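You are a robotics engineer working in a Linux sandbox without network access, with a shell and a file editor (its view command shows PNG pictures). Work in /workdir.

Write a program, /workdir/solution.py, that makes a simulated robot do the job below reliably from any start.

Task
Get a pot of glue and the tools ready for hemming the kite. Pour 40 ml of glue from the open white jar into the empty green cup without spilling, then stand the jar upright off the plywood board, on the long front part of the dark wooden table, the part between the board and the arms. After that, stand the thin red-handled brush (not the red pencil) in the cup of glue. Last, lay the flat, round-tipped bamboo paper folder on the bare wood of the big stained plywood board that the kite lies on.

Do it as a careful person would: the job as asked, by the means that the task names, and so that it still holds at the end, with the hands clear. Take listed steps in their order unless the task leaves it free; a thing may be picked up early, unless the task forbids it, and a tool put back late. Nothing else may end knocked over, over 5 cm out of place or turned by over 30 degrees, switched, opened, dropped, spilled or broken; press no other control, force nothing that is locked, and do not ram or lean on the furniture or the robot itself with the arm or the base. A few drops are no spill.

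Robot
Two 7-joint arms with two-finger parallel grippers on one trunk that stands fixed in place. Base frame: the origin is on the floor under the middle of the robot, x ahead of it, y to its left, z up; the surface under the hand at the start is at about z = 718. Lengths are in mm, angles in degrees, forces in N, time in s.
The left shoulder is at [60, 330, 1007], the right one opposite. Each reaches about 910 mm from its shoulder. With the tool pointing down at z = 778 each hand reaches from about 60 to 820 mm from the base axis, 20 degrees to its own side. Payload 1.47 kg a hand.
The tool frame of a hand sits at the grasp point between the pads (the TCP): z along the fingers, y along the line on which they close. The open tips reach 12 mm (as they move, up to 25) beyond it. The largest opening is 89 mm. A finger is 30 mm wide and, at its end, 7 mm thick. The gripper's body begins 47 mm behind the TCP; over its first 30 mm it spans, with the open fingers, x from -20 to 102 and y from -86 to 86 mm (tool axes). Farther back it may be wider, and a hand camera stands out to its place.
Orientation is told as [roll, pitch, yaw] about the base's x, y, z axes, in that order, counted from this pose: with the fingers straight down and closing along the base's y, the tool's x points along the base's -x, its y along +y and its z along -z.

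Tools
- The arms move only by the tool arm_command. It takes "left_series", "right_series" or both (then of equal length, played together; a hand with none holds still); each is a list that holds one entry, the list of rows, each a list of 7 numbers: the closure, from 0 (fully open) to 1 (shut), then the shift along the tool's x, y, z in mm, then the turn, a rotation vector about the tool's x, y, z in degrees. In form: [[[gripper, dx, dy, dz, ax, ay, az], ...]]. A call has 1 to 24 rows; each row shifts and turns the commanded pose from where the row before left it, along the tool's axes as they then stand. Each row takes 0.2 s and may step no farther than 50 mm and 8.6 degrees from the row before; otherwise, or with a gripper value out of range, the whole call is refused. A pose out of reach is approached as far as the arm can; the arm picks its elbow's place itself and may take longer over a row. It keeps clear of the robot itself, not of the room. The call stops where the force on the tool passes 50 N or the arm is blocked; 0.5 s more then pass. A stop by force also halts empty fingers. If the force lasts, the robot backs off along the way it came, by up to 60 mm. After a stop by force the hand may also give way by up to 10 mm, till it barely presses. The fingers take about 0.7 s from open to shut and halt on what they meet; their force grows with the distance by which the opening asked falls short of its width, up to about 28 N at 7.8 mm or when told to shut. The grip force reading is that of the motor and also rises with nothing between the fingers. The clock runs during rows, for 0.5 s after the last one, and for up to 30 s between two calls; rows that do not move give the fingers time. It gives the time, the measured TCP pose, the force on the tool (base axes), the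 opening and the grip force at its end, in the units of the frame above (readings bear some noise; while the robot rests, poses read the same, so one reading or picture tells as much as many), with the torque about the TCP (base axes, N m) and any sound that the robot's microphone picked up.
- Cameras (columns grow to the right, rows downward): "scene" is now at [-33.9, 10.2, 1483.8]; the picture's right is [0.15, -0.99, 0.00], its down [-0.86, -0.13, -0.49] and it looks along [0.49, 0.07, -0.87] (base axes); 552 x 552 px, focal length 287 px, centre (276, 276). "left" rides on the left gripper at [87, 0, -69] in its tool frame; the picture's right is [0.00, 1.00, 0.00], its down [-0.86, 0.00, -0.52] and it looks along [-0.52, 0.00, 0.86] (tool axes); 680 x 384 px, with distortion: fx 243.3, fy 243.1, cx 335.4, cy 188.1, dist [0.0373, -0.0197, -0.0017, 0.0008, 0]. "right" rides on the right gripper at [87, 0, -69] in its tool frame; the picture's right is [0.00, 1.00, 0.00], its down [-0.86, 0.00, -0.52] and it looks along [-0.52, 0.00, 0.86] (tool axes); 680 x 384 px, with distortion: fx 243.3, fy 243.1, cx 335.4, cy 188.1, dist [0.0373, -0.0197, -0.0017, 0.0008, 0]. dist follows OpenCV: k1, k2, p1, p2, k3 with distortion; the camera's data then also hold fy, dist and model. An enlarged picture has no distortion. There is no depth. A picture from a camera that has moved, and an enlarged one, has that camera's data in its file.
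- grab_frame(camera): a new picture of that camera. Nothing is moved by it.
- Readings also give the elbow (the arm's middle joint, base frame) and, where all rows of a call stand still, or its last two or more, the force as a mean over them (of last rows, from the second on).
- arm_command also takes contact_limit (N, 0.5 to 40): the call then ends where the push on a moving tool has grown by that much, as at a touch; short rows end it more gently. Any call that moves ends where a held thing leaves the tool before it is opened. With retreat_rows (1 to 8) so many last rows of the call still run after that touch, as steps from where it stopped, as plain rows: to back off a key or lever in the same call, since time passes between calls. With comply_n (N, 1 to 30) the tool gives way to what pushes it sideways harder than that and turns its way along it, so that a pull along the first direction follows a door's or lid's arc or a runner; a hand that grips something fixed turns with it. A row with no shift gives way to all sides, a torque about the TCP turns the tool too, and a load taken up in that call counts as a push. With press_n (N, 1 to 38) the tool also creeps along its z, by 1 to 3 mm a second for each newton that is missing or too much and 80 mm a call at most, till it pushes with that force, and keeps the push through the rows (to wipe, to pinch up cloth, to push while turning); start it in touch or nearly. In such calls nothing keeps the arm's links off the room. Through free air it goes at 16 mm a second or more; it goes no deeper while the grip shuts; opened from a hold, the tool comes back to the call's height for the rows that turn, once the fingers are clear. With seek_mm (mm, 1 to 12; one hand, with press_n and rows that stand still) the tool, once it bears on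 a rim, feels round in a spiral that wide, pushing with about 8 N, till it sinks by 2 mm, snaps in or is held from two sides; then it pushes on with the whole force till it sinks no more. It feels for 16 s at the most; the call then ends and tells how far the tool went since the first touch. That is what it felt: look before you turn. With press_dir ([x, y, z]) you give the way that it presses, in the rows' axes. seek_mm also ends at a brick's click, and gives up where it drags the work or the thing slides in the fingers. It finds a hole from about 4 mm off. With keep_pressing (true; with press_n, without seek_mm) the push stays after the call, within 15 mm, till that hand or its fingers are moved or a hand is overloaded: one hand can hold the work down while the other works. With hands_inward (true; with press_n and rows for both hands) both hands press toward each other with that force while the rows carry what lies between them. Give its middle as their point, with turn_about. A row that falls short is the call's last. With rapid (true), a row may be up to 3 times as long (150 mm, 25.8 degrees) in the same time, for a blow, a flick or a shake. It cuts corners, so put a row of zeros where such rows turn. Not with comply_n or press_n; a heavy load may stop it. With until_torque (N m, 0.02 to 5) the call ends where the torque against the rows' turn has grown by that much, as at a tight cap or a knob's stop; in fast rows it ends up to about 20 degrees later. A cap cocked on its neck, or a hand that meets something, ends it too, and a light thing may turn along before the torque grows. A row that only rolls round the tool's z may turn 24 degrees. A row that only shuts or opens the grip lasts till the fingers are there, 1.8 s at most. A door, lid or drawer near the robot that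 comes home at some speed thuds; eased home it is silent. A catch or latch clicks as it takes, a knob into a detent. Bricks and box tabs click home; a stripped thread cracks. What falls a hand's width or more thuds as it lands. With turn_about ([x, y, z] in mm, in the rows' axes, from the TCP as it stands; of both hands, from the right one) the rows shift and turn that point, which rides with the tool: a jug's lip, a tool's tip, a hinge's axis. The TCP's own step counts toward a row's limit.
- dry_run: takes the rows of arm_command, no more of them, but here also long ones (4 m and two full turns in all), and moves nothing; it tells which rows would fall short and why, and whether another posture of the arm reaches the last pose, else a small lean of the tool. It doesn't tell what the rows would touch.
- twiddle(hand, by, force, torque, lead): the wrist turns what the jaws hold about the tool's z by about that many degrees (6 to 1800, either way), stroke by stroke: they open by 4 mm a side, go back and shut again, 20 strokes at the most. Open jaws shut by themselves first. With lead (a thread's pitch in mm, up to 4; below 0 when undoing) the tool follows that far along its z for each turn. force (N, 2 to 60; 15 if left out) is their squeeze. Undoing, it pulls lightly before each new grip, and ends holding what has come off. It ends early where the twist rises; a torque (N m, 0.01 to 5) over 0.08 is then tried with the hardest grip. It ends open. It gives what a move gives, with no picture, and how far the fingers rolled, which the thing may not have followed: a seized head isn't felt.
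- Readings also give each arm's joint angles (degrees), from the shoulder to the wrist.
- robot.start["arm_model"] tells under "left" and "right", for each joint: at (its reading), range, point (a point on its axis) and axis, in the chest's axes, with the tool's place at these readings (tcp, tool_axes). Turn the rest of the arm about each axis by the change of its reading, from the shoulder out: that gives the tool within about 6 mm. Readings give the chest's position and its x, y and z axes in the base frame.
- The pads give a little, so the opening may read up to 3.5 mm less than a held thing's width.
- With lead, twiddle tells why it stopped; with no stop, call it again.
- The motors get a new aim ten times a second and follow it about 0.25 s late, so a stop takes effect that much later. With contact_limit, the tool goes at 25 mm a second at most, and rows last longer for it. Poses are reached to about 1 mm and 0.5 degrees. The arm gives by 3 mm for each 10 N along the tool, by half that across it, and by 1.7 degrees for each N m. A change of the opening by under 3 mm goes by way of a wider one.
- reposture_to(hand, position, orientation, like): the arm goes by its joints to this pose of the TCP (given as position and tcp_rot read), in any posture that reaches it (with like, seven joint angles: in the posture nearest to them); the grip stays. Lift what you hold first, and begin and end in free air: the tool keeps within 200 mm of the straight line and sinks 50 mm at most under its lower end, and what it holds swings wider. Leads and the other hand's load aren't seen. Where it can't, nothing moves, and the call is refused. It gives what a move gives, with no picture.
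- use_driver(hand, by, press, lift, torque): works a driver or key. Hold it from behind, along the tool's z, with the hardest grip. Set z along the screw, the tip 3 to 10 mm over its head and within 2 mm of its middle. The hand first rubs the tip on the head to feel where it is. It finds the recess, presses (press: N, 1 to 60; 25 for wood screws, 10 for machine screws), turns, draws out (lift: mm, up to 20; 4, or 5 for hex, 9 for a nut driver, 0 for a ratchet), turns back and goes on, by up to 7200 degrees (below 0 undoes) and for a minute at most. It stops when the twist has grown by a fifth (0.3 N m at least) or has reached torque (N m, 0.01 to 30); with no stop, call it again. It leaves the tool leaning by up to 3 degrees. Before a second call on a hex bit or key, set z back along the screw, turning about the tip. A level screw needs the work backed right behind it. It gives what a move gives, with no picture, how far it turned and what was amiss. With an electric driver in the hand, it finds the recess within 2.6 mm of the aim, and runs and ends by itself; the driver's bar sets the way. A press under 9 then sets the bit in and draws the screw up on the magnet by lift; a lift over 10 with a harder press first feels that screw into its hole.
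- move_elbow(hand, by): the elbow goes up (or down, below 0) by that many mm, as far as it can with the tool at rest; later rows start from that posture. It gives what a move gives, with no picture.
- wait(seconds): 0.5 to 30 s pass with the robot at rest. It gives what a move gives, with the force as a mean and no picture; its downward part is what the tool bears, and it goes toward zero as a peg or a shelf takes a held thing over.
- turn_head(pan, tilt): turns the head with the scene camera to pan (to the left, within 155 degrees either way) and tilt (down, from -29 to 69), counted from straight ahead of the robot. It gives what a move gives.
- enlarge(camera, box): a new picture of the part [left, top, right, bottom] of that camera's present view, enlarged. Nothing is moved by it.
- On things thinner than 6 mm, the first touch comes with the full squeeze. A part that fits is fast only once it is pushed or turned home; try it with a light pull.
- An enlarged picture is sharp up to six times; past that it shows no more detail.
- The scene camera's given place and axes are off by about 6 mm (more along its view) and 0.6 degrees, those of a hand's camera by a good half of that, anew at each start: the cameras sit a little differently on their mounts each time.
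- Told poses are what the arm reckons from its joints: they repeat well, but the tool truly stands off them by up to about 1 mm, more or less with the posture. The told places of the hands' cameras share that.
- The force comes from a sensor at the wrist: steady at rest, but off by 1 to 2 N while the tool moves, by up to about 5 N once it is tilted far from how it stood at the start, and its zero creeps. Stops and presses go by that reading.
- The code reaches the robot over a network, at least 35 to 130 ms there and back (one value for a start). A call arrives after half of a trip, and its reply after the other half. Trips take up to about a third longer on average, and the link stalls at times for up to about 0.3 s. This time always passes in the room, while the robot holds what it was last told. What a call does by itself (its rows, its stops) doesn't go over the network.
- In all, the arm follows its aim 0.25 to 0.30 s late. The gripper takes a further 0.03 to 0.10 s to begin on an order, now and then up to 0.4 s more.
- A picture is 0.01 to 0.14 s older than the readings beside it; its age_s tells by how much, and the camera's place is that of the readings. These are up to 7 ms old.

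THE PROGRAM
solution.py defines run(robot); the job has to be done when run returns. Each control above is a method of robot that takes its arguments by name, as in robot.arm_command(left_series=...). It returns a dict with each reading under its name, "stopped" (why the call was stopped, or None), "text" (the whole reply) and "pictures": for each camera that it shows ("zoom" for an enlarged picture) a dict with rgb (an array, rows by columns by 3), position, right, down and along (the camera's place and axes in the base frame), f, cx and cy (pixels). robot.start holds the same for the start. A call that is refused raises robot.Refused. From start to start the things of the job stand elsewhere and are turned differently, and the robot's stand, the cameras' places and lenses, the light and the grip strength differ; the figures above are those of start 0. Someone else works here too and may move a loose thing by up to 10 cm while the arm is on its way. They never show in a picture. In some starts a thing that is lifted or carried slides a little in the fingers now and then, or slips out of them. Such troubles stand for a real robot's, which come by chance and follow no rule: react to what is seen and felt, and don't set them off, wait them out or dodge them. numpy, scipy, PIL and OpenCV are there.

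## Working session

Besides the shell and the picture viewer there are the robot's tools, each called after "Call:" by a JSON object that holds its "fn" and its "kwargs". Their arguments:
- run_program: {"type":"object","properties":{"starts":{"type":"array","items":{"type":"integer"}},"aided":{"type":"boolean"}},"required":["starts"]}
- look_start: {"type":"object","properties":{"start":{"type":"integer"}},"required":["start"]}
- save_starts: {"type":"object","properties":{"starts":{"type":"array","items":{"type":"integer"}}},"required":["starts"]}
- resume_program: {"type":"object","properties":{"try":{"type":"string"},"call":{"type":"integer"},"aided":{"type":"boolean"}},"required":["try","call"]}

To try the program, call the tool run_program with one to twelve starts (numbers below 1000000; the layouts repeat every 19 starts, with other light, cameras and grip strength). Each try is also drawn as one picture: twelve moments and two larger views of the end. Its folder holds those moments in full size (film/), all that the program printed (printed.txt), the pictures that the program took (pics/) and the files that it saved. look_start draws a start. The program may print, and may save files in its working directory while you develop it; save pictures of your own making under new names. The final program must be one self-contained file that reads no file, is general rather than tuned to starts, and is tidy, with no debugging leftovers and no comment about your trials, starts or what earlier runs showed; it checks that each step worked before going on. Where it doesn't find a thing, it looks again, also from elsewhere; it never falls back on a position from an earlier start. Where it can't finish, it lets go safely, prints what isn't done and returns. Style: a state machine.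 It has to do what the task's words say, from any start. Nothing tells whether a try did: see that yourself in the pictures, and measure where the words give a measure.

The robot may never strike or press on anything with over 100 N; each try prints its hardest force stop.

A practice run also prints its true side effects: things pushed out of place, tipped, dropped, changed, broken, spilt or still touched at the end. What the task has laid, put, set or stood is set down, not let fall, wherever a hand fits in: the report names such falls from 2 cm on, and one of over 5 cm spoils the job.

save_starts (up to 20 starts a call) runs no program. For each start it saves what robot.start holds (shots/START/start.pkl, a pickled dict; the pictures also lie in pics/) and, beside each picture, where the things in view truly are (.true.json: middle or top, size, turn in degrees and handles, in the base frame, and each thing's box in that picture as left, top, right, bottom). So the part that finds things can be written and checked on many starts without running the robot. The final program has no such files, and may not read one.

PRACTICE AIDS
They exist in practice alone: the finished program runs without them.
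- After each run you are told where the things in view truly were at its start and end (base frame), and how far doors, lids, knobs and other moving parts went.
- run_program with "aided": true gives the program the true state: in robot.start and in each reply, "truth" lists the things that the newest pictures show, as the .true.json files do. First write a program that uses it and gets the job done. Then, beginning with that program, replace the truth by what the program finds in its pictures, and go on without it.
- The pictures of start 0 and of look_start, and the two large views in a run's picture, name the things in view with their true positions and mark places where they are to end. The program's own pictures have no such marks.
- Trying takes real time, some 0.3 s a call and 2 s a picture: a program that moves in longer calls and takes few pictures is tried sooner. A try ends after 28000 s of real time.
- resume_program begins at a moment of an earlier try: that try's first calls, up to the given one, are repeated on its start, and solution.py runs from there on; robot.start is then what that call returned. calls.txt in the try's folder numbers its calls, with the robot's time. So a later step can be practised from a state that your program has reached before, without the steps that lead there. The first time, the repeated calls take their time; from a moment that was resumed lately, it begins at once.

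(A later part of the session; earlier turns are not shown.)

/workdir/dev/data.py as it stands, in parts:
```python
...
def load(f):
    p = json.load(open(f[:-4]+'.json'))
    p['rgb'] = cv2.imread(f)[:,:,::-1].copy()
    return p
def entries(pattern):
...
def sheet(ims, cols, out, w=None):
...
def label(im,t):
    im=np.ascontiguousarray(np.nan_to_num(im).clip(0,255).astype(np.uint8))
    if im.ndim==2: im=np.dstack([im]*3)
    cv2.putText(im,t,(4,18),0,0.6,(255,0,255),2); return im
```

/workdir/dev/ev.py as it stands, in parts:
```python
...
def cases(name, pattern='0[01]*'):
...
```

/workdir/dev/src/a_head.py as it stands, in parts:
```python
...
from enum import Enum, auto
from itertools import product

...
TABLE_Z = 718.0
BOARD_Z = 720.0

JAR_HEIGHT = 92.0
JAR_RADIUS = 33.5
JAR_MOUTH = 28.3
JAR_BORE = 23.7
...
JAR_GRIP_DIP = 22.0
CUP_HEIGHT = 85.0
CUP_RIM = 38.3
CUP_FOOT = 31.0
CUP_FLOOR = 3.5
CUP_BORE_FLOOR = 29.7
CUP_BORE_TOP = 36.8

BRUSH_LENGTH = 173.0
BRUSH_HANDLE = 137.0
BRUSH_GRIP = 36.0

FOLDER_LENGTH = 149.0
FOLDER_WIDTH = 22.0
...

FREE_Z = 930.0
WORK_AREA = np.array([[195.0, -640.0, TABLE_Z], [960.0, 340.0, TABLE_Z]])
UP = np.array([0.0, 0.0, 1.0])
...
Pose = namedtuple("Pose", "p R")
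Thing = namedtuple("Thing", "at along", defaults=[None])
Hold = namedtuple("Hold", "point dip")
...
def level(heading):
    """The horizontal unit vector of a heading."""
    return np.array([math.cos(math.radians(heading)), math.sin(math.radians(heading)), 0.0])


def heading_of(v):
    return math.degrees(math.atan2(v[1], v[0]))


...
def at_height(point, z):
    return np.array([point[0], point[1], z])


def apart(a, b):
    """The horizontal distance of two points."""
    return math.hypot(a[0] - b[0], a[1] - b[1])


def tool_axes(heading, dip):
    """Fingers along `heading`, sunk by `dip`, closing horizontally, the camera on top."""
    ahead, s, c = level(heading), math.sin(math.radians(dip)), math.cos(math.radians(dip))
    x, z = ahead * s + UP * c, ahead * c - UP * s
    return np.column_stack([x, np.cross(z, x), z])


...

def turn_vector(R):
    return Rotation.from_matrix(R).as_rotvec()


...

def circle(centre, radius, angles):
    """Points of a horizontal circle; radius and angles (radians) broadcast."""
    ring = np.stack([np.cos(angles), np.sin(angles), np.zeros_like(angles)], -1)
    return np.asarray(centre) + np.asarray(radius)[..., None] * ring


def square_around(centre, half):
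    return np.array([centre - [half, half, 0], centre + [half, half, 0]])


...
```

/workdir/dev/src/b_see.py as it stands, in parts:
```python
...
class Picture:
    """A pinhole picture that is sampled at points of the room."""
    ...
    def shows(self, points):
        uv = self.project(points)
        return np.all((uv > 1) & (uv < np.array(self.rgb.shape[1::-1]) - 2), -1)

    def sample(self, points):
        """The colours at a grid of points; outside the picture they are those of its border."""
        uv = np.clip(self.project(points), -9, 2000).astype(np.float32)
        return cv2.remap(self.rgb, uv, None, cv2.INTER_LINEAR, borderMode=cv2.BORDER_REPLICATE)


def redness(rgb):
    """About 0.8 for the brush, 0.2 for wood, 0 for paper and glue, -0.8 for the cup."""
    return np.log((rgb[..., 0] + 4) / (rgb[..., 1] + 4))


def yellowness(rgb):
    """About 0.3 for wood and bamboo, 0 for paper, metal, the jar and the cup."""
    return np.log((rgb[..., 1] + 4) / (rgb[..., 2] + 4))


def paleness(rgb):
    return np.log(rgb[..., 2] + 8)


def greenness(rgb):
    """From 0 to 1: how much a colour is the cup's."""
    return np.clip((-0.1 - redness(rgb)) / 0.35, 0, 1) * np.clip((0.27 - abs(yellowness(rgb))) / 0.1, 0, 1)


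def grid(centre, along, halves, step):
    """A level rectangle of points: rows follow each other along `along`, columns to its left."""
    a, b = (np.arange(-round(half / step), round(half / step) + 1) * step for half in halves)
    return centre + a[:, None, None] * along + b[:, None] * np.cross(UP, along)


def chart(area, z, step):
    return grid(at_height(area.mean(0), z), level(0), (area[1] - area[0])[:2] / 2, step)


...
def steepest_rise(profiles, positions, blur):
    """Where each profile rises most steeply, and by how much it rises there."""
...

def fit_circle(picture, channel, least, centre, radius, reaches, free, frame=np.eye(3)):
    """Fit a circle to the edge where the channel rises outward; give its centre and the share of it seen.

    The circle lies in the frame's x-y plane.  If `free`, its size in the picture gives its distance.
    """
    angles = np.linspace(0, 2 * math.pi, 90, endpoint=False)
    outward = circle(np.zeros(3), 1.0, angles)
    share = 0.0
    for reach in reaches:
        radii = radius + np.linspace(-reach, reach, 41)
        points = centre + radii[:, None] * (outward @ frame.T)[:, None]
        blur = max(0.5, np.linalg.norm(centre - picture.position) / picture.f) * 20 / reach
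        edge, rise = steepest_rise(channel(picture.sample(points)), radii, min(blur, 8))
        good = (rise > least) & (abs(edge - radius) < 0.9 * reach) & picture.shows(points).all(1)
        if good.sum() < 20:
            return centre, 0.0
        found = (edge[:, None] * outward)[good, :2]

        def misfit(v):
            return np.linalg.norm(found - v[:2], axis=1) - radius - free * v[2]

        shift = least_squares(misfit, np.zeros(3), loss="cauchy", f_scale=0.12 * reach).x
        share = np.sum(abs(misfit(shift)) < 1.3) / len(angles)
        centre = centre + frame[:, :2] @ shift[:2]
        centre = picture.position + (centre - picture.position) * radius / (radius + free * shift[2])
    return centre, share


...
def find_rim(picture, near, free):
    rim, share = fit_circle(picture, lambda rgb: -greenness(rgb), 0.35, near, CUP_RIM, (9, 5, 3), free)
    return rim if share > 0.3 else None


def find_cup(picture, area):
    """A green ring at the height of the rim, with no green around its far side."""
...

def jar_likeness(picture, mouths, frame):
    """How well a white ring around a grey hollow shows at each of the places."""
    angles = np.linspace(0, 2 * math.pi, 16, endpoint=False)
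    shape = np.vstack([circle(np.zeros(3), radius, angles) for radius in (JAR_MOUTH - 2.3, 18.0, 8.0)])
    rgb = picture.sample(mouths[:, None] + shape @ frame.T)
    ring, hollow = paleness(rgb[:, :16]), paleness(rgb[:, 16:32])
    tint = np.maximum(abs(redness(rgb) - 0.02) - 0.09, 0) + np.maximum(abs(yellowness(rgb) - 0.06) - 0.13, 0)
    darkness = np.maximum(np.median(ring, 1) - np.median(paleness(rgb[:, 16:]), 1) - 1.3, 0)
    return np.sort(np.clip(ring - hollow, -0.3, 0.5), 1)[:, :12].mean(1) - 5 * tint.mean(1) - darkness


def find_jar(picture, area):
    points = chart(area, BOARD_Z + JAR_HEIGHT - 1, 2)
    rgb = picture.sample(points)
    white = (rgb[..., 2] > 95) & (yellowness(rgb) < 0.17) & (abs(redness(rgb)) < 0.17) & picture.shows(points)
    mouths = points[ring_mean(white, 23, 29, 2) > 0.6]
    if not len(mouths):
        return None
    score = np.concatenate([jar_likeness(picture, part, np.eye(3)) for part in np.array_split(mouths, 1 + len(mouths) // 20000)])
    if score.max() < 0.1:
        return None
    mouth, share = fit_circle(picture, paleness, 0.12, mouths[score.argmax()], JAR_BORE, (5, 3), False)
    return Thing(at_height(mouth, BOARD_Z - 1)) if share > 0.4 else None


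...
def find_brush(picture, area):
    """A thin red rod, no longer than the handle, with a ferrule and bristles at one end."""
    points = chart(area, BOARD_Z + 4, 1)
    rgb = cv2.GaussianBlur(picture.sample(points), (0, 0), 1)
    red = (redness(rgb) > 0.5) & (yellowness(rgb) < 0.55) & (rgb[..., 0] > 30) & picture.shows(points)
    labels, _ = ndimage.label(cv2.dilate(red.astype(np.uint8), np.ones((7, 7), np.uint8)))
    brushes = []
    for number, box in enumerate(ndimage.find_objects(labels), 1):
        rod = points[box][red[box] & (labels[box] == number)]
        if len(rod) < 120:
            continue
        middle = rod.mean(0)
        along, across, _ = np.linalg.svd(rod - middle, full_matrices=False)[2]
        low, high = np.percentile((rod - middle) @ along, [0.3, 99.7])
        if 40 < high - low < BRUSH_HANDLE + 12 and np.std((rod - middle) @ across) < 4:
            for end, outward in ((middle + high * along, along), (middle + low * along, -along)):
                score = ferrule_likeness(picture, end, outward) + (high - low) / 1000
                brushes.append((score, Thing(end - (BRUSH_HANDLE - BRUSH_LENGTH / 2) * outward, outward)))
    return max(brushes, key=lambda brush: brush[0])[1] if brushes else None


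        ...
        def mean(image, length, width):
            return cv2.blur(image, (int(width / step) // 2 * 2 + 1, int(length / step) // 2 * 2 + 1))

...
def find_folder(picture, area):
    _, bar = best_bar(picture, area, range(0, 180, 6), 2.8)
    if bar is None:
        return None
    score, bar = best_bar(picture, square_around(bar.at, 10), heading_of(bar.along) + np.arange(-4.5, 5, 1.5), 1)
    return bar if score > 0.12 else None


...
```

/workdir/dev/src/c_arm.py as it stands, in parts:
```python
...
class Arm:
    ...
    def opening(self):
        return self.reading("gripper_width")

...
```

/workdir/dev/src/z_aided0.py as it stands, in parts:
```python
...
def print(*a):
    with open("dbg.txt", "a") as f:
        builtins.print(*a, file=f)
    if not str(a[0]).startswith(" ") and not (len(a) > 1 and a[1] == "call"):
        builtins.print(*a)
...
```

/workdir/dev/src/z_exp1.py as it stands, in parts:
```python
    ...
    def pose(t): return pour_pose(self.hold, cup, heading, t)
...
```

```bash
cd /workdir; python3 - <<'EOF'
import re
p='/workdir/dev/src/a_head.py'; s=open(p).read()
s=s.replace('''CUP_FOOT = 31.0
CUP_FLOOR = 3.5
CUP_BORE_FLOOR = 29.7
''','''CUP_FLOOR = 4.5
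CUP_BORE_FLOOR = 29.8
''')
s=s.replace('''BRUSH_GRIP = 36.0
''','''BRUSH_WIDTH = 7.0
BRUSH_GRIP = 36.0
BRUSH_DEPTH = 22.5
''')
s=s.replace('FREE_Z = 930.0','FREE_Z = 960.0')
s=s.replace('from itertools import product','from itertools import islice, product')
s=s.replace('''def turn_vector(R):''','''def dip_of(pose):
    return math.degrees(math.atan2(-pose.R[2, 2], pose.R[2, 0]))


def in_room(pose, points):
    """Points of the tool frame in the base frame."""
    return pose.p + np.asarray(points) @ pose.R.T


def in_tool(pose, points):
    return (np.asarray(points) - pose.p) @ pose.R


def turn_vector(R):''')
s=s.replace('''def circle(centre, radius, angles):''','''def around(count):
    return np.linspace(0, 2 * math.pi, count, endpoint=False)


def circle(centre, radius, angles):''')
open(p,'w').write(s)
p='/workdir/dev/src/b_see.py'; s=open(p).read()
s=s.replace("np.linspace(0, 2 * math.pi, 90, endpoint=False)","around(90)").replace("np.linspace(0, 2 * math.pi, 16, endpoint=False)","around(16)")
s=s.replace('''def grid(centre''','''def is_red(rgb):
    return (redness(rgb) > 0.5) & (yellowness(rgb) < 0.55) & (rgb[..., 0] > 30)


def grid(centre''')
s=s.replace("red = (redness(rgb) > 0.5) & (yellowness(rgb) < 0.55) & (rgb[..., 0] > 30) & picture.shows(points)","red = is_red(rgb) & picture.shows(points)")
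s=s.replace("def fit_circle(picture, channel, least, centre, radius, reaches, free, frame=np.eye(3)):","def fit_circle(picture, channel, least, centre, radius, reaches, free=False):")
s=s.replace('''Fit a circle to the edge where the channel rises outward; give its centre and the share of it seen.

    The circle lies in the frame's x-y plane.  If `free`, its size in the picture gives its distance.''','''Fit a level circle to the edge where the channel rises outward; give its centre and the share seen.

    If `free`, the circle's height is not taken as known but follows from its size in the picture.''')
s=s.replace("(outward @ frame.T)[:, None]","outward[:, None]").replace("centre = centre + frame[:, :2] @ shift[:2]","centre = centre + [shift[0], shift[1], 0]")
s=s.replace("def jar_likeness(picture, mouths, frame):","def jar_likeness(picture, mouths):").replace("shape @ frame.T","shape").replace("jar_likeness(picture, part, np.eye(3))","jar_likeness(picture, part)")
s=s.replace("JAR_BORE, (5, 3), False)","JAR_BORE, (5, 3))")
s=s.rstrip('\n')+'''


# ---------------------------------------------------------------- glue, holds and surfaces

def cup_bore(z):
    return CUP_BORE_FLOOR + (z - CUP_FLOOR) * (CUP_BORE_TOP - CUP_BORE_FLOOR) / (CUP_HEIGHT - CUP_FLOOR)


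def glue_in_cup(picture, rim):
    """The millilitres in the cup, from the height at which the pale glue meets the wall; None if unclear."""
    def wall(z, angles):
        return circle(rim, cup_bore(z), angles) + (z - CUP_HEIGHT)[..., None] * UP

    angles, heights = around(90), np.arange(-4, 40, 0.25)
    darkness = -np.log(picture.sample(wall(*np.meshgrid(heights, angles)))[..., 0] + 15)
    edge, rise = steepest_rise(darkness, heights, 4)
    found, outward = wall(edge, angles), circle(np.zeros(3), 1.0, angles)
    sight = picture.position - found
    sight /= sight[:, 2:]
    slant = cup_bore(1.0) - cup_bore(0.0) - np.sum(sight * outward, 1)
    past_rim = np.linalg.norm(found + sight * (CUP_HEIGHT - edge)[:, None] - rim, axis=1) < CUP_BORE_TOP - 2
    under_green = greenness(picture.sample(wall(edge + 35, angles)[None]))[0] > 0.3
    good = past_rim & under_green & picture.shows(found) & (rise > 0.12) & (slant > 0.1) & (abs(edge - 18) < 20)
    if good.sum() < 12:
        return None

    def misfit(v):
        off = ((edge - v[0]) * slant - outward[:, :2] @ v[1:])[good] / 0.3
        return np.r_[np.sign(off) * np.sqrt(np.log1p(off ** 2)) / 3, v[1:] / 0.25]

    z = least_squares(misfit, [np.median(edge[good]), 0, 0]).x[0]
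    return max(0.0, math.pi * cup_bore((z + CUP_FLOOR) / 2) ** 2 * (z - CUP_FLOOR) / 1000)


def is_brush_in_cup(picture, cup):
    """Whether the red handle shows in the cup's opening."""
    points = chart(square_around(cup.at, CUP_RIM), TABLE_Z + CUP_HEIGHT, 1)
    inside = np.linalg.norm(points[..., :2] - cup.at[:2], axis=-1) < CUP_BORE_TOP - 2
    return np.sum(is_red(picture.sample(points)) & inside) > 25


def find_held_mouth(picture, pose):
    """The middle of the mouth of a jar between the fingers, in the tool frame, or None."""
    radii = np.array([JAR_BORE - 1.5, JAR_BORE + 1.5, JAR_MOUTH - 1.5, JAR_MOUTH + 1.5])
    rings = circle(np.zeros(3), radii[:, None], around(24)).reshape(-1, 3)

    def best(dips, asides, heights):
        options = []
        for dip in dips:
            axes = tool_axes(0, dip)
            mouths = np.array(list(product([0], asides, heights)))
            pale = paleness(picture.sample(in_room(pose, (mouths[:, None] + rings) @ axes))).reshape(-1, 4, 24)
            edges = np.clip(pale[:, 1] - pale[:, 0], -0.2, 0.4) + np.clip(pale[:, 2] - pale[:, 3], -0.2, 0.4)
            score = edges.mean(1)
            options.append((score.max(), dip, *mouths[score.argmax(), 1:]))
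        return max(options)

    _, dip, aside, height = best(JAR_GRIP_DIP + np.arange(-30, 31, 2), np.arange(-8, 9, 1.6), np.arange(16, 66, 2.0))
    near = np.linspace(-2, 2, 9)
    score, dip, aside, height = best(dip + near, aside + near, height + near)
    SCORES.append(score)
    return np.array([0, aside, height]) @ tool_axes(0, dip) if score > 0.2 else None


def gap_strip(pose):
    """The strip between the finger tips along which a pinched brush runs: its x values and its points."""
    xs = np.arange(-190.0, 90.0)
    return xs, in_room(pose, [[(x, y, BRUSH_DEPTH) for y in range(-14, 15)] for x in xs])


def find_held_brush(picture, pose):
    """The hold of the brush by its tip, from where the ends of its handle show between the fingers; or None."""
    xs, strip = gap_strip(pose)
    red = (np.sum(is_red(picture.sample(strip)), 1) >= 3) & picture.shows(strip[:, 14])
    total = np.cumsum(red - 0.4)
    last = np.argmax(total - np.minimum.accumulate(total))
    first = np.argmin(total[:last + 1])
    if last - first < 70:
        return None
    eye = in_tool(pose, picture.position)
    seen = np.array([[xs[first] + 0.5, 0, BRUSH_DEPTH], [xs[last] + 0.5, 0, BRUSH_DEPTH]]) - eye

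    def along(grip, dip, distances):
        return [0, 0, BRUSH_DEPTH] + np.outer(grip - np.array(distances), tool_axes(0, dip)[2])

    grip, dip = least_squares(lambda v: np.cross(along(*v, (BRUSH_HANDLE, 0)) - eye, seen)[:, 1], [BRUSH_GRIP, 0]).x
    SCORES.append((grip, dip))
    return Hold(along(grip, dip, [BRUSH_LENGTH])[0], dip) if 5 < grip < 58 and abs(dip) < 25 else None


def is_cup_under_brush(picture, pose):
    """Whether the cup's green shows between the fingers on both sides of the brush's lower end."""
    xs, strip = gap_strip(pose)
    green = greenness(picture.sample(strip[(xs > -130) & (xs < -85)])) > 0.3
    SCORES.append((green[:, :14].mean(), green[:, 15:].mean()))
    return min(green[:, :14].mean(), green[:, 15:].mean()) > 0.1


class Surfaces:
    """Where the table and the board are bare, from a picture of the whole work area."""

    STEP = 4

    def __init__(self, picture):
        self.points = chart(WORK_AREA, TABLE_Z + 1, self.STEP)
        rgb = cv2.medianBlur(picture.sample(self.points), 3)
        red, yellow, light = redness(rgb), yellowness(rgb), rgb[..., 1]
        light = light / np.median(light[self.points[..., 0] < FRONT_PART])
        seen = picture.shows(self.points)
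        wood = seen & (red > 0) & (red < 0.5) & (yellow > 0.13) & (yellow < 0.7)
        self.table = self.mended(seen & (red > 0.05) & (red < 0.5) & (light > 0.55) & (light < 1.6))
        self.stain = seen & (red <= 0) & (light > 0.9) & ((light < 2.4) | (yellow > 0.13))
        self.board = self.mended(wood & (light > 1.55) | self.stain)
        self.black = ndimage.binary_opening(seen & (light < 0.5), np.ones((7, 7)))

    @staticmethod
    def mended(mask):
        return ~ndimage.binary_opening(~mask, np.ones((3, 3)))

    def at(self, image, points):
        cells = (points[..., :2] - self.points[0, 0, :2]) / self.STEP
        return ndimage.map_coordinates(image.astype(float), np.moveaxis(cells, -1, 0), order=1)

    def room(self, mask, points):
        """How far the points lie inside the mask."""
        return self.at(ndimage.distance_transform_edt(np.pad(mask, 1))[1:-1, 1:-1] * self.STEP, points)

    def columns(self):
        """Black things, which may stand up from the table, as upright columns."""
        return [(x, y, 14, TABLE_Z + 55) for x, y, _ in self.points[::5, ::5][self.black[::5, ::5]]]

    def is_on_table(self, jar):
        return jar.at[0] < FRONT_PART and self.at(self.table, circle(jar.at, JAR_RADIUS + 16, around(36))).mean() > 0.4

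    def is_on_board(self, folder):
        frame = grid(folder.at, folder.along, (FOLDER_LENGTH / 2 + 8, FOLDER_WIDTH / 2 + 10), 3)
        return self.at(self.board, np.vstack([frame[0], frame[-1], frame[:, 0], frame[:, -1]])).mean() > 0.95

    def places_for_jar(self, cup, folder, side):
        """Bare places on the table's front part, beyond the cup and away from the folder; the best first."""
        def cost(place):
            crowding = max(0, 170 - apart(place, cup.at)) + (max(0, 215 - apart(place, folder.at)) if folder else 0)
            return apart(place, cup.at + [-80, -190 * side, 0]) + 5 * crowding

        places = self.points[::8, ::8].reshape(-1, 3) - UP
        free = (self.room(self.table, places) > 65) & (places[:, 0] < FRONT_PART - 65)
        return sorted(places[free], key=cost)[:30]

    def places_for_folder(self):
        """Places on the board's bare wood, well away from its edges and from what lies on it; the best first."""
        middles, options = self.points[::5, ::5].reshape(-1, 3), []
        for heading in range(0, 180, 30):
            bars = middles[:, None] + np.linspace(-0.5, 0.5, 11)[:, None] * FOLDER_LENGTH * level(heading)
            room = self.room(self.board, bars).min(1)
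            stained = np.clip(35 - self.room(~self.stain, bars), 0, 25).mean(1)
            score = np.minimum(room, 55) - 2 * stained - 0.2 * np.maximum(bars[..., 0].max(1) - 740, 0)
            options += [(score[i], Thing(at_height(middles[i], BOARD_Z), level(heading))) for i in np.flatnonzero(room > 28)]
        places = []
        for _, place in sorted(options, key=lambda option: -option[0]):
            if all(apart(place.at, other.at) > 35 or place.along @ other.along < 0.99 for other in places):
                places.append(place)
        return places[:16]
'''
open(p,'w').write(s)
p='/workdir/dev/src/a_head.py'; s=open(p).read()
s=s.replace("BOARD_Z = 720.0\n","BOARD_Z = 720.0\nFRONT_PART = 555.0\n")
open(p,'w').write(s)
EOF
cat > dev/ev2.py <<'EOF'
import sys, time; sys.path.insert(0,'/workdir/dev')
from data import *
exec(''.join(open('/workdir/dev/src/'+n+'.py').read() for n in ('a_head','b_see')))
SCORES=[]
pat=sys.argv[2] if len(sys.argv)>2 else '01*'
def P(e): return Pose(np.array(e['p']),np.array(e['R']))
if sys.argv[1]=='mouth':
    last=None
    for e in entries(pat):
        if e['held']!='jar' or 'tag' in e or e['camera']=='scene': continue
        p=Picture(load(e['file'])); pose=P(e)
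        if not p.shows(in_room(pose,[45,0,-48])): continue
        t0=time.time(); m=find_held_mouth(p,pose); T=time.time()-t0
        t=e['truth']['jar']; c=in_tool(pose,t['centre']); d=dip_of(pose)-t['tilt']
        true=c+46*tool_axes(0,d)[2]
        if e['run']!=last: print('\n',e['run'][4:],end=': '); last=e['run']
        print(f"t{t['tilt']}", None if m is None else (m-true).round().astype(int), f'{SCORES[-1]:.2f}', end=' | ')
    print(T)
if sys.argv[1]=='brush':
    last=None
    for e in entries(pat):
        if e['held']!='brush' or e['camera']=='scene' or not e['truth']['brush']: continue
        p=Picture(load(e['file'])); pose=P(e)
        if not p.shows(in_room(pose,[-125,0,22])): continue
        SCORES.append((0,0)); h=find_held_brush(p,pose); g=SCORES[-1]; u=is_cup_under_brush(p,pose)
        t=e['truth']['brush']; c=in_tool(pose,t['centre'])
        if e['run']!=last: print('\n',e['run'][4:],end=': '); last=e['run']
        print(f"t{t['tilt']} s{c[0]+86.5:.0f}/{g[0]:.0f} p{dip_of(pose)-90+t['tilt']:.0f}/{g[1]:.0f} g{min(SCORES[-1]):.2f}", end=' | ')
if sys.argv[1]=='glue':
    last=None
    for e in entries(pat):
        if 'tag' not in e or e['tag'][-2:] in (' 2',' 3',' 4',' 5'): continue
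        p=Picture(load(e['file'])); rim=find_rim(p,at_height(e['truth']['cup']['centre'],803.),True)
        if e['run']!=last: print('\n',e['run'][4:],end=': '); last=e['run']
        v=glue_in_cup(p,rim); print(e['tag'], None if v is None else round(v,1), end=' | ')
if sys.argv[1]=='surf':
    ims=[]; seen=set()
    for e in entries(pat):
        if e['camera']=='scene' and e['state']=='SURVEY' and e['k']==1 and e['done']>=3:
            p=Picture(load(e['file'])); t0=time.time(); S=Surfaces(p); pl=S.places_for_folder()
            c=find_cup(p,WORK_AREA); j=find_jar(p,WORK_AREA); f=find_folder(p,WORK_AREA)
            print(e['run'],e['done'],is_brush_in_cup(p,c),S.is_on_table(j),S.is_on_board(f),len(pl),[(int(q.at[0]),int(q.at[1]-e['truth']['board']['top'][1]),round(heading_of(q.along))) for q in pl[:3]],len(S.columns()),len(S.places_for_jar(c,f,-1)))
            if e['run'] in seen: continue
            seen.add(e['run'])
            im=p.sample(S.points)*0.6+np.dstack([S.table*60+S.black*200,S.board*70,S.stain*120+S.black*200]); im=np.ascontiguousarray(cv2.resize(im,None,fx=2,fy=2).clip(0,255).astype(np.uint8))
            for q in pl[:4]:
                a,b=[tuple(int(v) for v in ((q.at+s*75*q.along-S.points[0,0])[:2]/2)[::-1]) for s in (-1,1)]; cv2.line(im,a,b,(255,255,0),1)
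            ims.append(label(im[::-1,::-1],e['run']))
    sheet(ims[:12],4,'/workdir/pics/m.png')
EOF
python3 dev/ev2.py mouth; python3 dev/ev2.py brush; python3 dev/ev2.py glue; python3 dev/ev2.py surf
```

```text
 start20: t0 [1 0 1] 0.77 | t0 [0 0 0] 0.76 | t55 [-2  0  0] 0.76 | t62 [-2  0  0] 0.75 | t0 [0 0 1] 0.74 | t0 [0 0 1] 0.76 | 
 start21: t0 [5 0 0] 0.77 | t0 [ 5  0 -1] 0.76 | t55 [ 3 -1 -1] 0.75 | t62 [4 0 1] 0.71 | t0 [ 4  0 -1] 0.76 | t0 [ 5  0 -1] 0.74 | 
 start23: t0 [ 3  3 -1] 0.78 | t0 [ 3  3 -1] 0.76 | t55 [ 2  3 -2] 0.75 | t62 [ 2  3 -2] 0.72 | t0 [ 3  4 -2] 0.76 | t0 [ 3  3 -1] 0.78 | 
 start24: t0 [ 3  2 -3] 0.75 | t1 [ 3  2 -3] 0.77 | t54 [ 2  1 -2] 0.77 | t62 [ 3  3 -4] 0.72 | t1 [ 4  2 -3] 0.76 | t0 [ 3  2 -3] 0.76 | 
 start25: t0 [ 5 -2 -7] 0.79 | t0 [ 5 -2 -7] 0.79 | t55 [ 4 -3 -6] 0.78 | t61 [ 4 -3 -7] 0.76 | t1 [ 6 -3 -8] 0.77 | t1 [ 5 -2 -7] 0.79 | 
 start26: t0 [ 0  0 -3] 0.77 | t1 [-1  0 -4] 0.77 | t56 [-1  1 -4] 0.75 | t56 [-1  1 -4] 0.74 | t63 [-1  0 -4] 0.74 | t0 [ 0  0 -3] 0.77 | t0 [-1  0 -1] 0.77 | 
 start28: t0 [ 0  1 -1] 0.78 | t0 [ 1  2 -1] 0.78 | t55 [-2  0 -1] 0.76 | t62 [-2  1 -1] 0.75 | t0 [ 0  1 -2] 0.78 | t1 [-2  1 -3] 0.76 | 
 start30: t0 [1 1 0] 0.77 | t0 [2 2 1] 0.78 | t55 [-1  3  1] 0.75 | t61 [0 2 1] 0.73 | t3 [-1  2 -4] 0.73 | t3 [-1  2 -4] 0.80 | 
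 start32: t0 [-1  1 -3] 0.77 | t0 [ 0  1 -2] 0.77 | t54 [-1  1 -3] 0.77 | t61 [-1  1 -4] 0.75 | t0 [ 0  1 -4] 0.76 | t1 [ 0  1 -3] 0.79 | 
 start33: t0 [-2  0 -4] 0.78 | t0 [-3  2 -4] 0.77 | t55 [-2  0 -2] 0.75 | t55 [-2  0 -3] 0.71 | t62 [-2  1 -3] 0.75 | t0 [-1  1 -3] 0.80 | t1 [-2  1 -4] 0.77 | 
 start36: t0 [-2 -3  2] 0.73 | t0 [-2 -3  3] 0.76 | t0 [-1 -3  2] 0.76 | t48 [-5 -4  5] 0.74 | t48 [-5 -3  4] 0.64 | t56 [-7 -4  5] 0.68 | t7 [-6 -4 -6] 0.75 | t10 [-11  -3  -8] 0.70 | t1 [-4 -3  4] 0.77 | t1 [-6 -3  3] 0.78 | t1 [-3 -3  3] 0.77 | t3 [-7 -3  0] 0.72 | t3 [-7 -3 -2] 0.69 | t3 [-8 -2 -2] 0.70 | 
 start37: t0 [ 3  1 -1] 0.77 | t0 [ 3  1 -1] 0.75 | t55 [ 3  1 -1] 0.73 | t55 [ 3  0 -1] 0.75 | t62 [3 0 0] 0.73 | t0 [ 4  1 -1] 0.77 | t0 [ 4  0 -1] 0.78 | 
 start0: t0 [ 4 -2  0] 0.76 | t0 [ 4 -2  0] 0.75 | t55 [ 1 -3 -1] 0.73 | t55 [ 1 -3  0] 0.72 | t62 [ 1 -2 -1] 0.72 | t85 [ 0 -3  0] 0.57 | t90 [ 0 -3 -1] 0.55 | t93 [ 0 -4  0] 0.55 | t63 [ 1 -3 -2] 0.70 | t0 [ 3 -2  1] 0.74 | t0 [ 4 -2  0] 0.73 | 
 start10: t0 [ 5 -1 -1] 0.72 | t1 [ 4 -1 -3] 0.72 | t55 [ 4  0 -3] 0.74 | t55 [ 4  0 -3] 0.72 | t62 [ 4  0 -3] 0.70 | t85 [ 2 -1 -5] 0.51 | t90 [ 3  0 -4] 0.50 | t93 [ 3  1 -6] 0.46 | t62 [ 4  0 -3] 0.70 | t0 [ 4  0 -2] 0.76 | t0 [ 5  0 -2] 0.75 | 
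 start21: t0 [4 0 0] 0.76 | t0 [ 4  0 -1] 0.73 | t55 [ 4  1 -1] 0.74 | t55 [4 1 0] 0.73 | t62 [ 3 -1  0] 0.72 | t85 [ 2 -1  1] 0.50 | t90 [ 2 -1 -1] 0.46 | t93 [3 0 0] 0.45 | t62 [3 0 1] 0.67 | t0 [ 4  0 -1] 0.73 | t0 [4 0 1] 0.73 | 
 start3: t0 [ 2  0 -3] 0.77 | t0 [ 2 -1 -2] 0.77 | t55 [ 0  0 -2] 0.75 | t55 [ 0  0 -2] 0.75 | t62 [ 0  0 -3] 0.73 | t85 [-1  0 -3] 0.55 | t90 [-1  0 -2] 0.54 | t93 [-2 -1 -3] 0.54 | t62 [ 1  0 -3] 0.71 | t0 [ 2  0 -3] 0.75 | t0 [ 2 -1 -3] 0.75 | 0.0441439151763916

 start20: t2 s36/35 p2/-1 g0.00 | t2 s35/36 p2/-1 g0.00 | t76 s35/38 p-0/-1 g0.41 | t63 s35/39 p-0/1 g0.28 | 
 start21: t2 s36/39 p2/-0 g0.00 | t1 s36/38 p1/-1 g0.00 | t76 s35/42 p-0/-0 g0.40 | t63 s36/43 p-0/2 g0.35 | 
 start23: t4 s36/38 p4/-1 g0.00 | t4 s37/37 p4/-0 g0.00 | t77 s37/39 p1/-2 g0.24 | t66 s37/37 p3/2 g0.49 | 
 start24: t3 s36/39 p3/-2 g0.00 | t3 s36/37 p3/-2 g0.00 | t76 s35/40 p0/-2 g0.38 | t63 s35/40 p-0/-0 g0.18 | 
 start25: t3 s37/35 p3/-3 g0.00 | t3 s37/35 p3/-4 g0.00 | t76 s36/39 p-0/-4 g0.27 | t63 s37/41 p-0/-2 g0.14 | 
 start26: t1 s35/34 p1/-3 g0.00 | t1 s35/32 p1/-3 g0.00 | t76 s35/34 p0/-3 g0.40 | t63 s35/35 p-0/-1 g0.32 | 
 start28: t4 s36/34 p4/-1 g0.00 | t4 s36/35 p4/-1 g0.00 | t78 s37/37 p2/0 g0.37 | t65 s36/37 p2/2 g0.25 | 
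 start30: t4 s36/37 p4/-2 g0.00 | t4 s36/36 p4/-2 g0.00 | t76 s35/39 p-0/-1 g0.35 | t63 s36/39 p0/1 g0.24 | 
 start32: t6 s37/35 p6/-2 g0.00 | t6 s37/35 p6/-3 g0.00 | t78 s37/37 p2/-2 g0.39 | t64 s37/37 p1/0 g0.39 | 
 start33: t1 s36/32 p1/-3 g0.00 | t1 s36/32 p1/-3 g0.00 | t76 s36/35 p0/-3 g0.25 | t63 s37/34 p-0/-0 g0.21 | 
 start37: t6 s35/39 p6/-1 g0.00 | t6 s35/37 p6/-3 g0.00 | t77 s36/41 p1/-1 g0.47 | t63 s36/42 p-0/1 g0.47 | 
 start0: empty 0.0 | at 85 6.4 | after 85 0 4.5 | after 85 1 5.1 | at 90 34.4 | after 90 0 23.9 | after 90 1 29.8 | at 93 41.9 | after 93 0 35.8 | after 93 1 37.0 | view 70 36.6 | view 62 38.1 | view 45 39.1 | 
 start10: empty 0.0 | at 85 6.1 | after 85 0 0.5 | after 85 1 1.2 | at 90 33.6 | after 90 0 29.0 | after 90 1 31.6 | at 93 44.0 | after 93 0 39.8 | after 93 1 41.1 | view 70 37.4 | view 62 39.6 | view 45 44.4 | 
 start21: empty 0.2 | at 85 10.6 | after 85 0 6.5 | after 85 1 7.3 | at 90 31.5 | after 90 0 28.0 | after 90 1 30.0 | at 93 40.2 | after 93 0 38.1 | after 93 1 39.4 | view 70 35.4 | view 62 38.4 | view 45 37.4 | 
 start3: empty 0.0 | at 85 2.2 | after 85 0 0.7 | after 85 1 3.4 | at 90 26.0 | after 90 0 24.0 | after 90 1 26.6 | at 93 39.4 | after 93 0 36.5 | after 93 1 38.1 | view 70 35.5 | view 62 36.6 | view 45 35.1 | 010_start20 3 True True False 16 [(693, 222, 60), (693, 2, 60), (673, 2, 90)] 44 30
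010_start20 4 True True True 16 [(693, 222, 60), (693, 2, 60), (673, 2, 90)] 44 30
010_start21 3 True True False 16 [(673, 2, 90), (693, -18, 60), (693, 62, 120)] 44 30
010_start21 4 True True True 16 [(693, -18, 90), (693, -18, 60), (673, 22, 90)] 48 30
010_start23 3 True True False 16 [(693, 212, 60), (673, -8, 90), (653, 132, 90)] 42 30
010_start23 4 True True True 16 [(693, 212, 60), (673, -8, 90), (693, -28, 60)] 41 30
010_start24 3 True True False 16 [(693, -28, 90), (673, 12, 90), (713, -28, 60)] 40 30
010_start24 4 True True True 16 [(693, -28, 90), (713, -28, 60), (673, 12, 90)] 43 30
010_start25 3 True True False 16 [(673, -18, 90), (693, 182, 60), (693, 42, 120)] 33 30
010_start25 3 True True False 16 [(673, -18, 90), (693, 182, 60), (693, 42, 120)] 36 30
010_start25 3 True True True 16 [(673, -18, 90), (693, 182, 60), (693, 42, 120)] 33 30
010_start25 4 True True True 16 [(673, -18, 90), (693, 182, 60), (693, 42, 120)] 34 30
010_start26 3 True True False 16 [(693, -8, 90), (713, -8, 60), (713, 212, 60)] 34 30
010_start26 4 True True True 16 [(693, -8, 90), (713, -8, 60), (713, 212, 60)] 34 30
010_start28 3 True True False 16 [(673, 12, 90), (693, 212, 60), (693, -8, 60)] 39 30
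010_start28 4 True True True 16 [(673, 12, 90), (693, 232, 60), (693, -8, 60)] 38 30
010_start30 3 True True False 16 [(673, -8, 90), (653, 152, 90), (653, 192, 90)] 43 30
010_start30 3 True True False 16 [(673, -8, 90), (653, 152, 90), (653, 192, 90)] 45 30
010_start30 3 True True True 16 [(673, -8, 90), (693, 192, 60), (653, 132, 90)] 41 30
010_start30 4 True True True 16 [(673, -8, 90), (693, 192, 60), (653, 132, 90)] 40 30
010_start32 3 True True False 16 [(693, 12, 90), (713, 232, 60), (713, 12, 60)] 38 30
010_start32 4 True True True 16 [(693, 12, 90), (713, 232, 60), (713, 12, 60)] 41 30
010_start33 3 True True False 16 [(693, 212, 60), (693, -8, 60), (673, -8, 90)] 45 30
010_start37 3 True True False 16 [(673, 142, 90), (673, 182, 90), (693, -18, 90)] 35 30
010_start37 3 True True False 16 [(673, 142, 90), (673, 182, 90), (693, -18, 90)] 33 30
010_start37 4 True True True 16 [(673, 142, 90), (673, 182, 90), (693, -18, 90)] 37 30
```

View /workdir/pics/m.png

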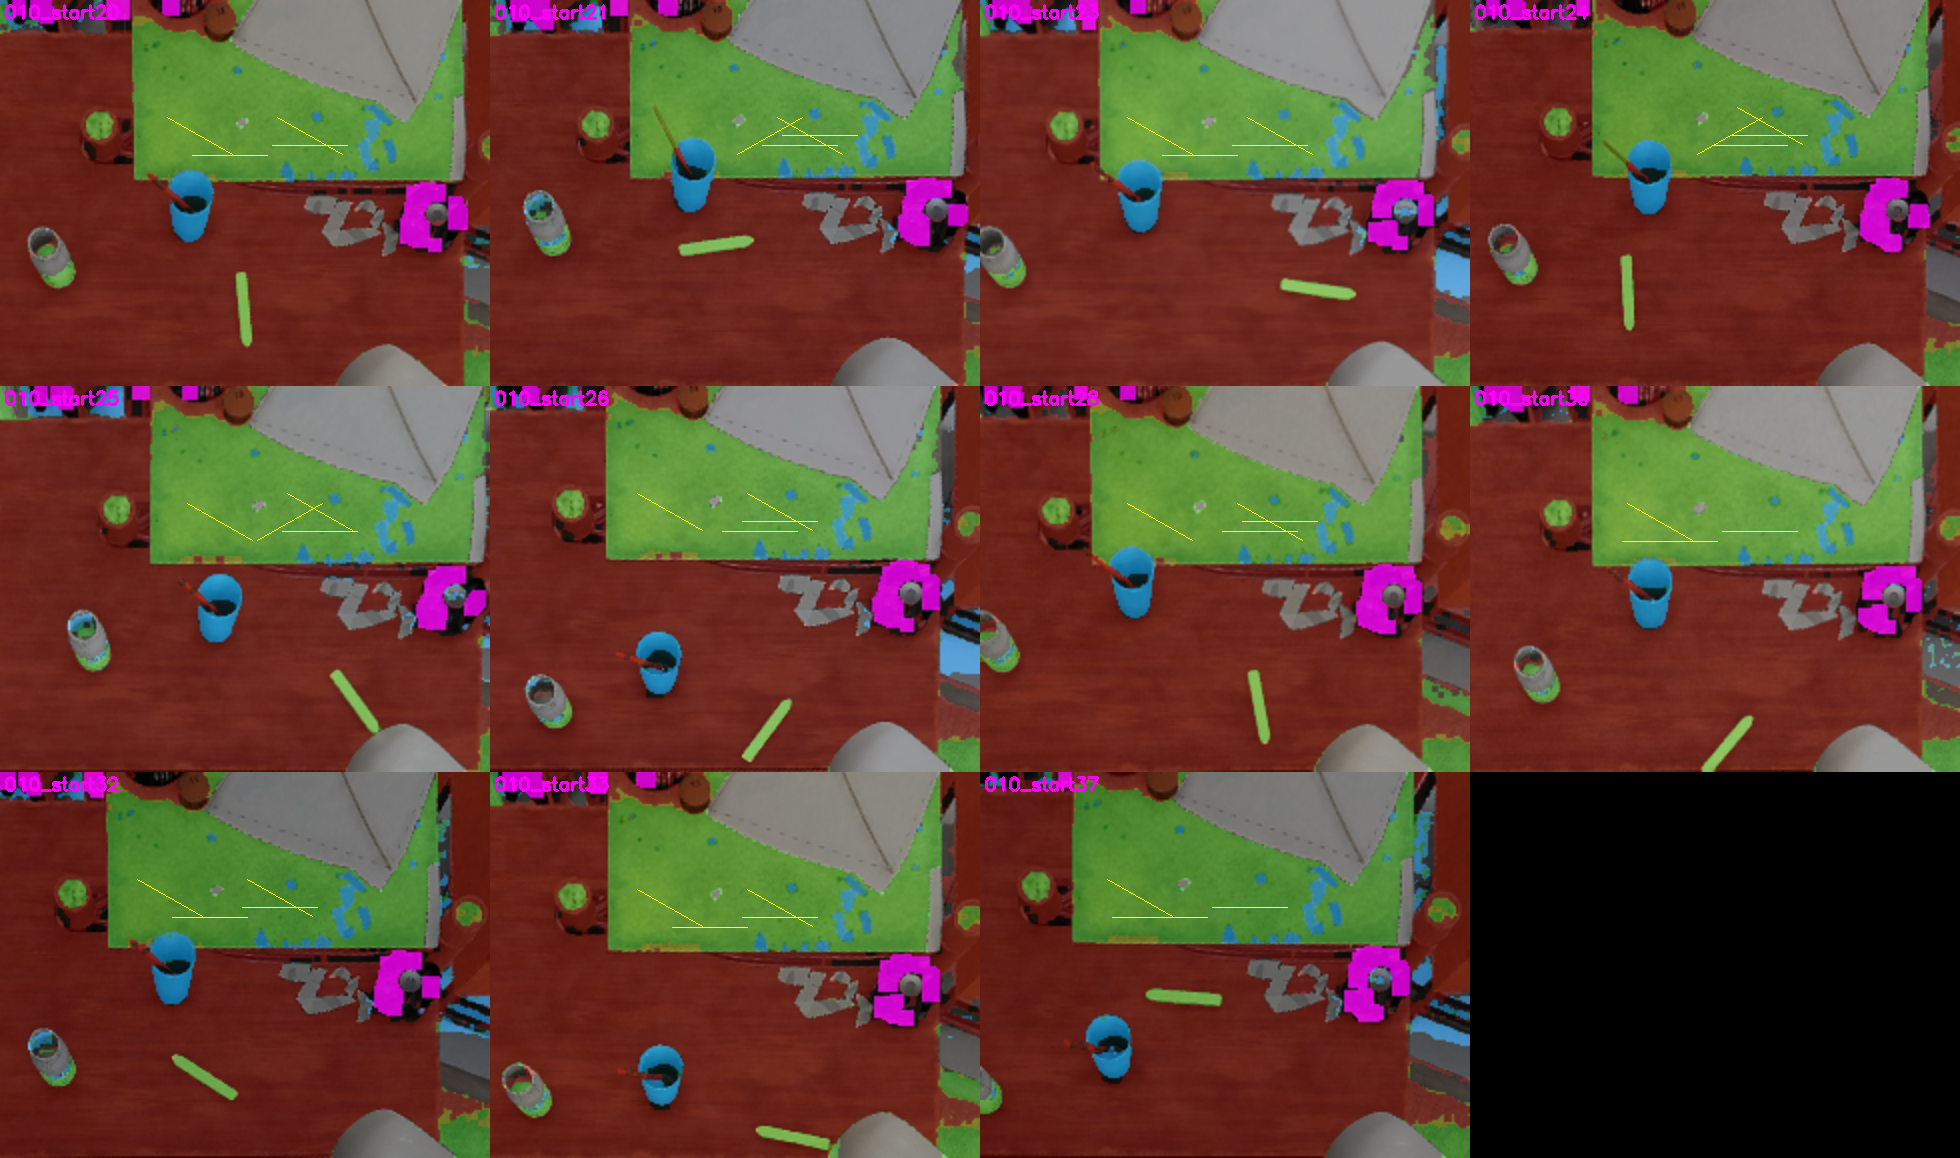

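```bash
cd /workdir; cat > dev/ev3.py <<'EOF'
import sys; sys.path.insert(0,'/workdir/dev')
from ev import *
import ev
S=[]
f0=ev.ferrule_likeness
def fl(p,e,o):
    v=f0(p,e,o); S.append((v,e,o)); return v
ev.ferrule_likeness=fl
R={}
for e,kind,area,t in cases('brush'):
    S.clear(); p=Picture(load(e['file'])); r=ev.find_brush(p,area)
    c=np.array(t['centre']); a=level(t['yaw'])
    right=[v for v,end,o in S if apart(end,c+50*a)<35 and o@a>0.9]; wrong=[v for v,end,o in S if not(apart(end,c+50*a)<35 and o@a>0.9)]
    R.setdefault(kind,[]).append((max(right,default=np.nan),max(wrong,default=np.nan)))
for k,v in R.items():
    v=np.array(v); print(k,len(v),'right',np.sort(v[:,0])[:12].round(2),np.nanmedian(v[:,0]).round(2),'wrong',np.sort(-v[:,1])[:8].round(2)*-1)
# pencil
n=0
for i in range(19):
    for cam in ('scene','left'):
        f=f'/workdir/shots/{i}/pics/000_{cam}.png'
        if not os.path.exists(f): continue
        p=Picture(load(f)); S.clear(); r=ev.find_brush(p,np.array([[400,380,718],[900,800,718.]]))
        if r is not None: print('pencil',i,cam,r.at.round(),[round(v,2) for v,_,_ in S])
EOF
python3 dev/ev3.py; ls shots/0 shots/0/pics
```

```text
over 41 right [-0.4  -0.29 -0.27 -0.21  0.27  0.27  0.27  0.28  0.3   0.31  0.32  0.32] 0.35 wrong [0.29 0.29 0.27 0.12 0.12 0.02 0.   0.  ]
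zoom 44 right [0.29 0.29 0.3  0.3  0.3  0.3  0.3  0.3  0.31 0.31 0.31 0.31] 0.35 wrong [ 0.02 -0.01 -0.04 -0.04 -0.05 -0.06 -0.06 -0.07]
hand 34 right [0.17 0.2  0.21 0.23 0.24 0.27 0.27 0.27 0.28 0.29 0.29 0.29] 0.33 wrong [ 0.13  0.11  0.09 -0.04 -0.04 -0.05 -0.07 -0.08]
pencil 4 left [621. 540. 724.] [np.float32(-0.25), np.float32(0.21)]
pencil 11 scene [637. 546. 724.] [np.float32(-0.3), np.float32(0.2)]
pencil 16 left [619. 493. 724.] [np.float32(-0.16), np.float32(0.26)]
shots/0:
pics
start.pkl

shots/0/pics:
000_left.json
000_left.png
000_left.true.json
000_right.json
000_right.png
000_right.true.json
000_scene.json
000_scene.png
000_scene.true.json
```

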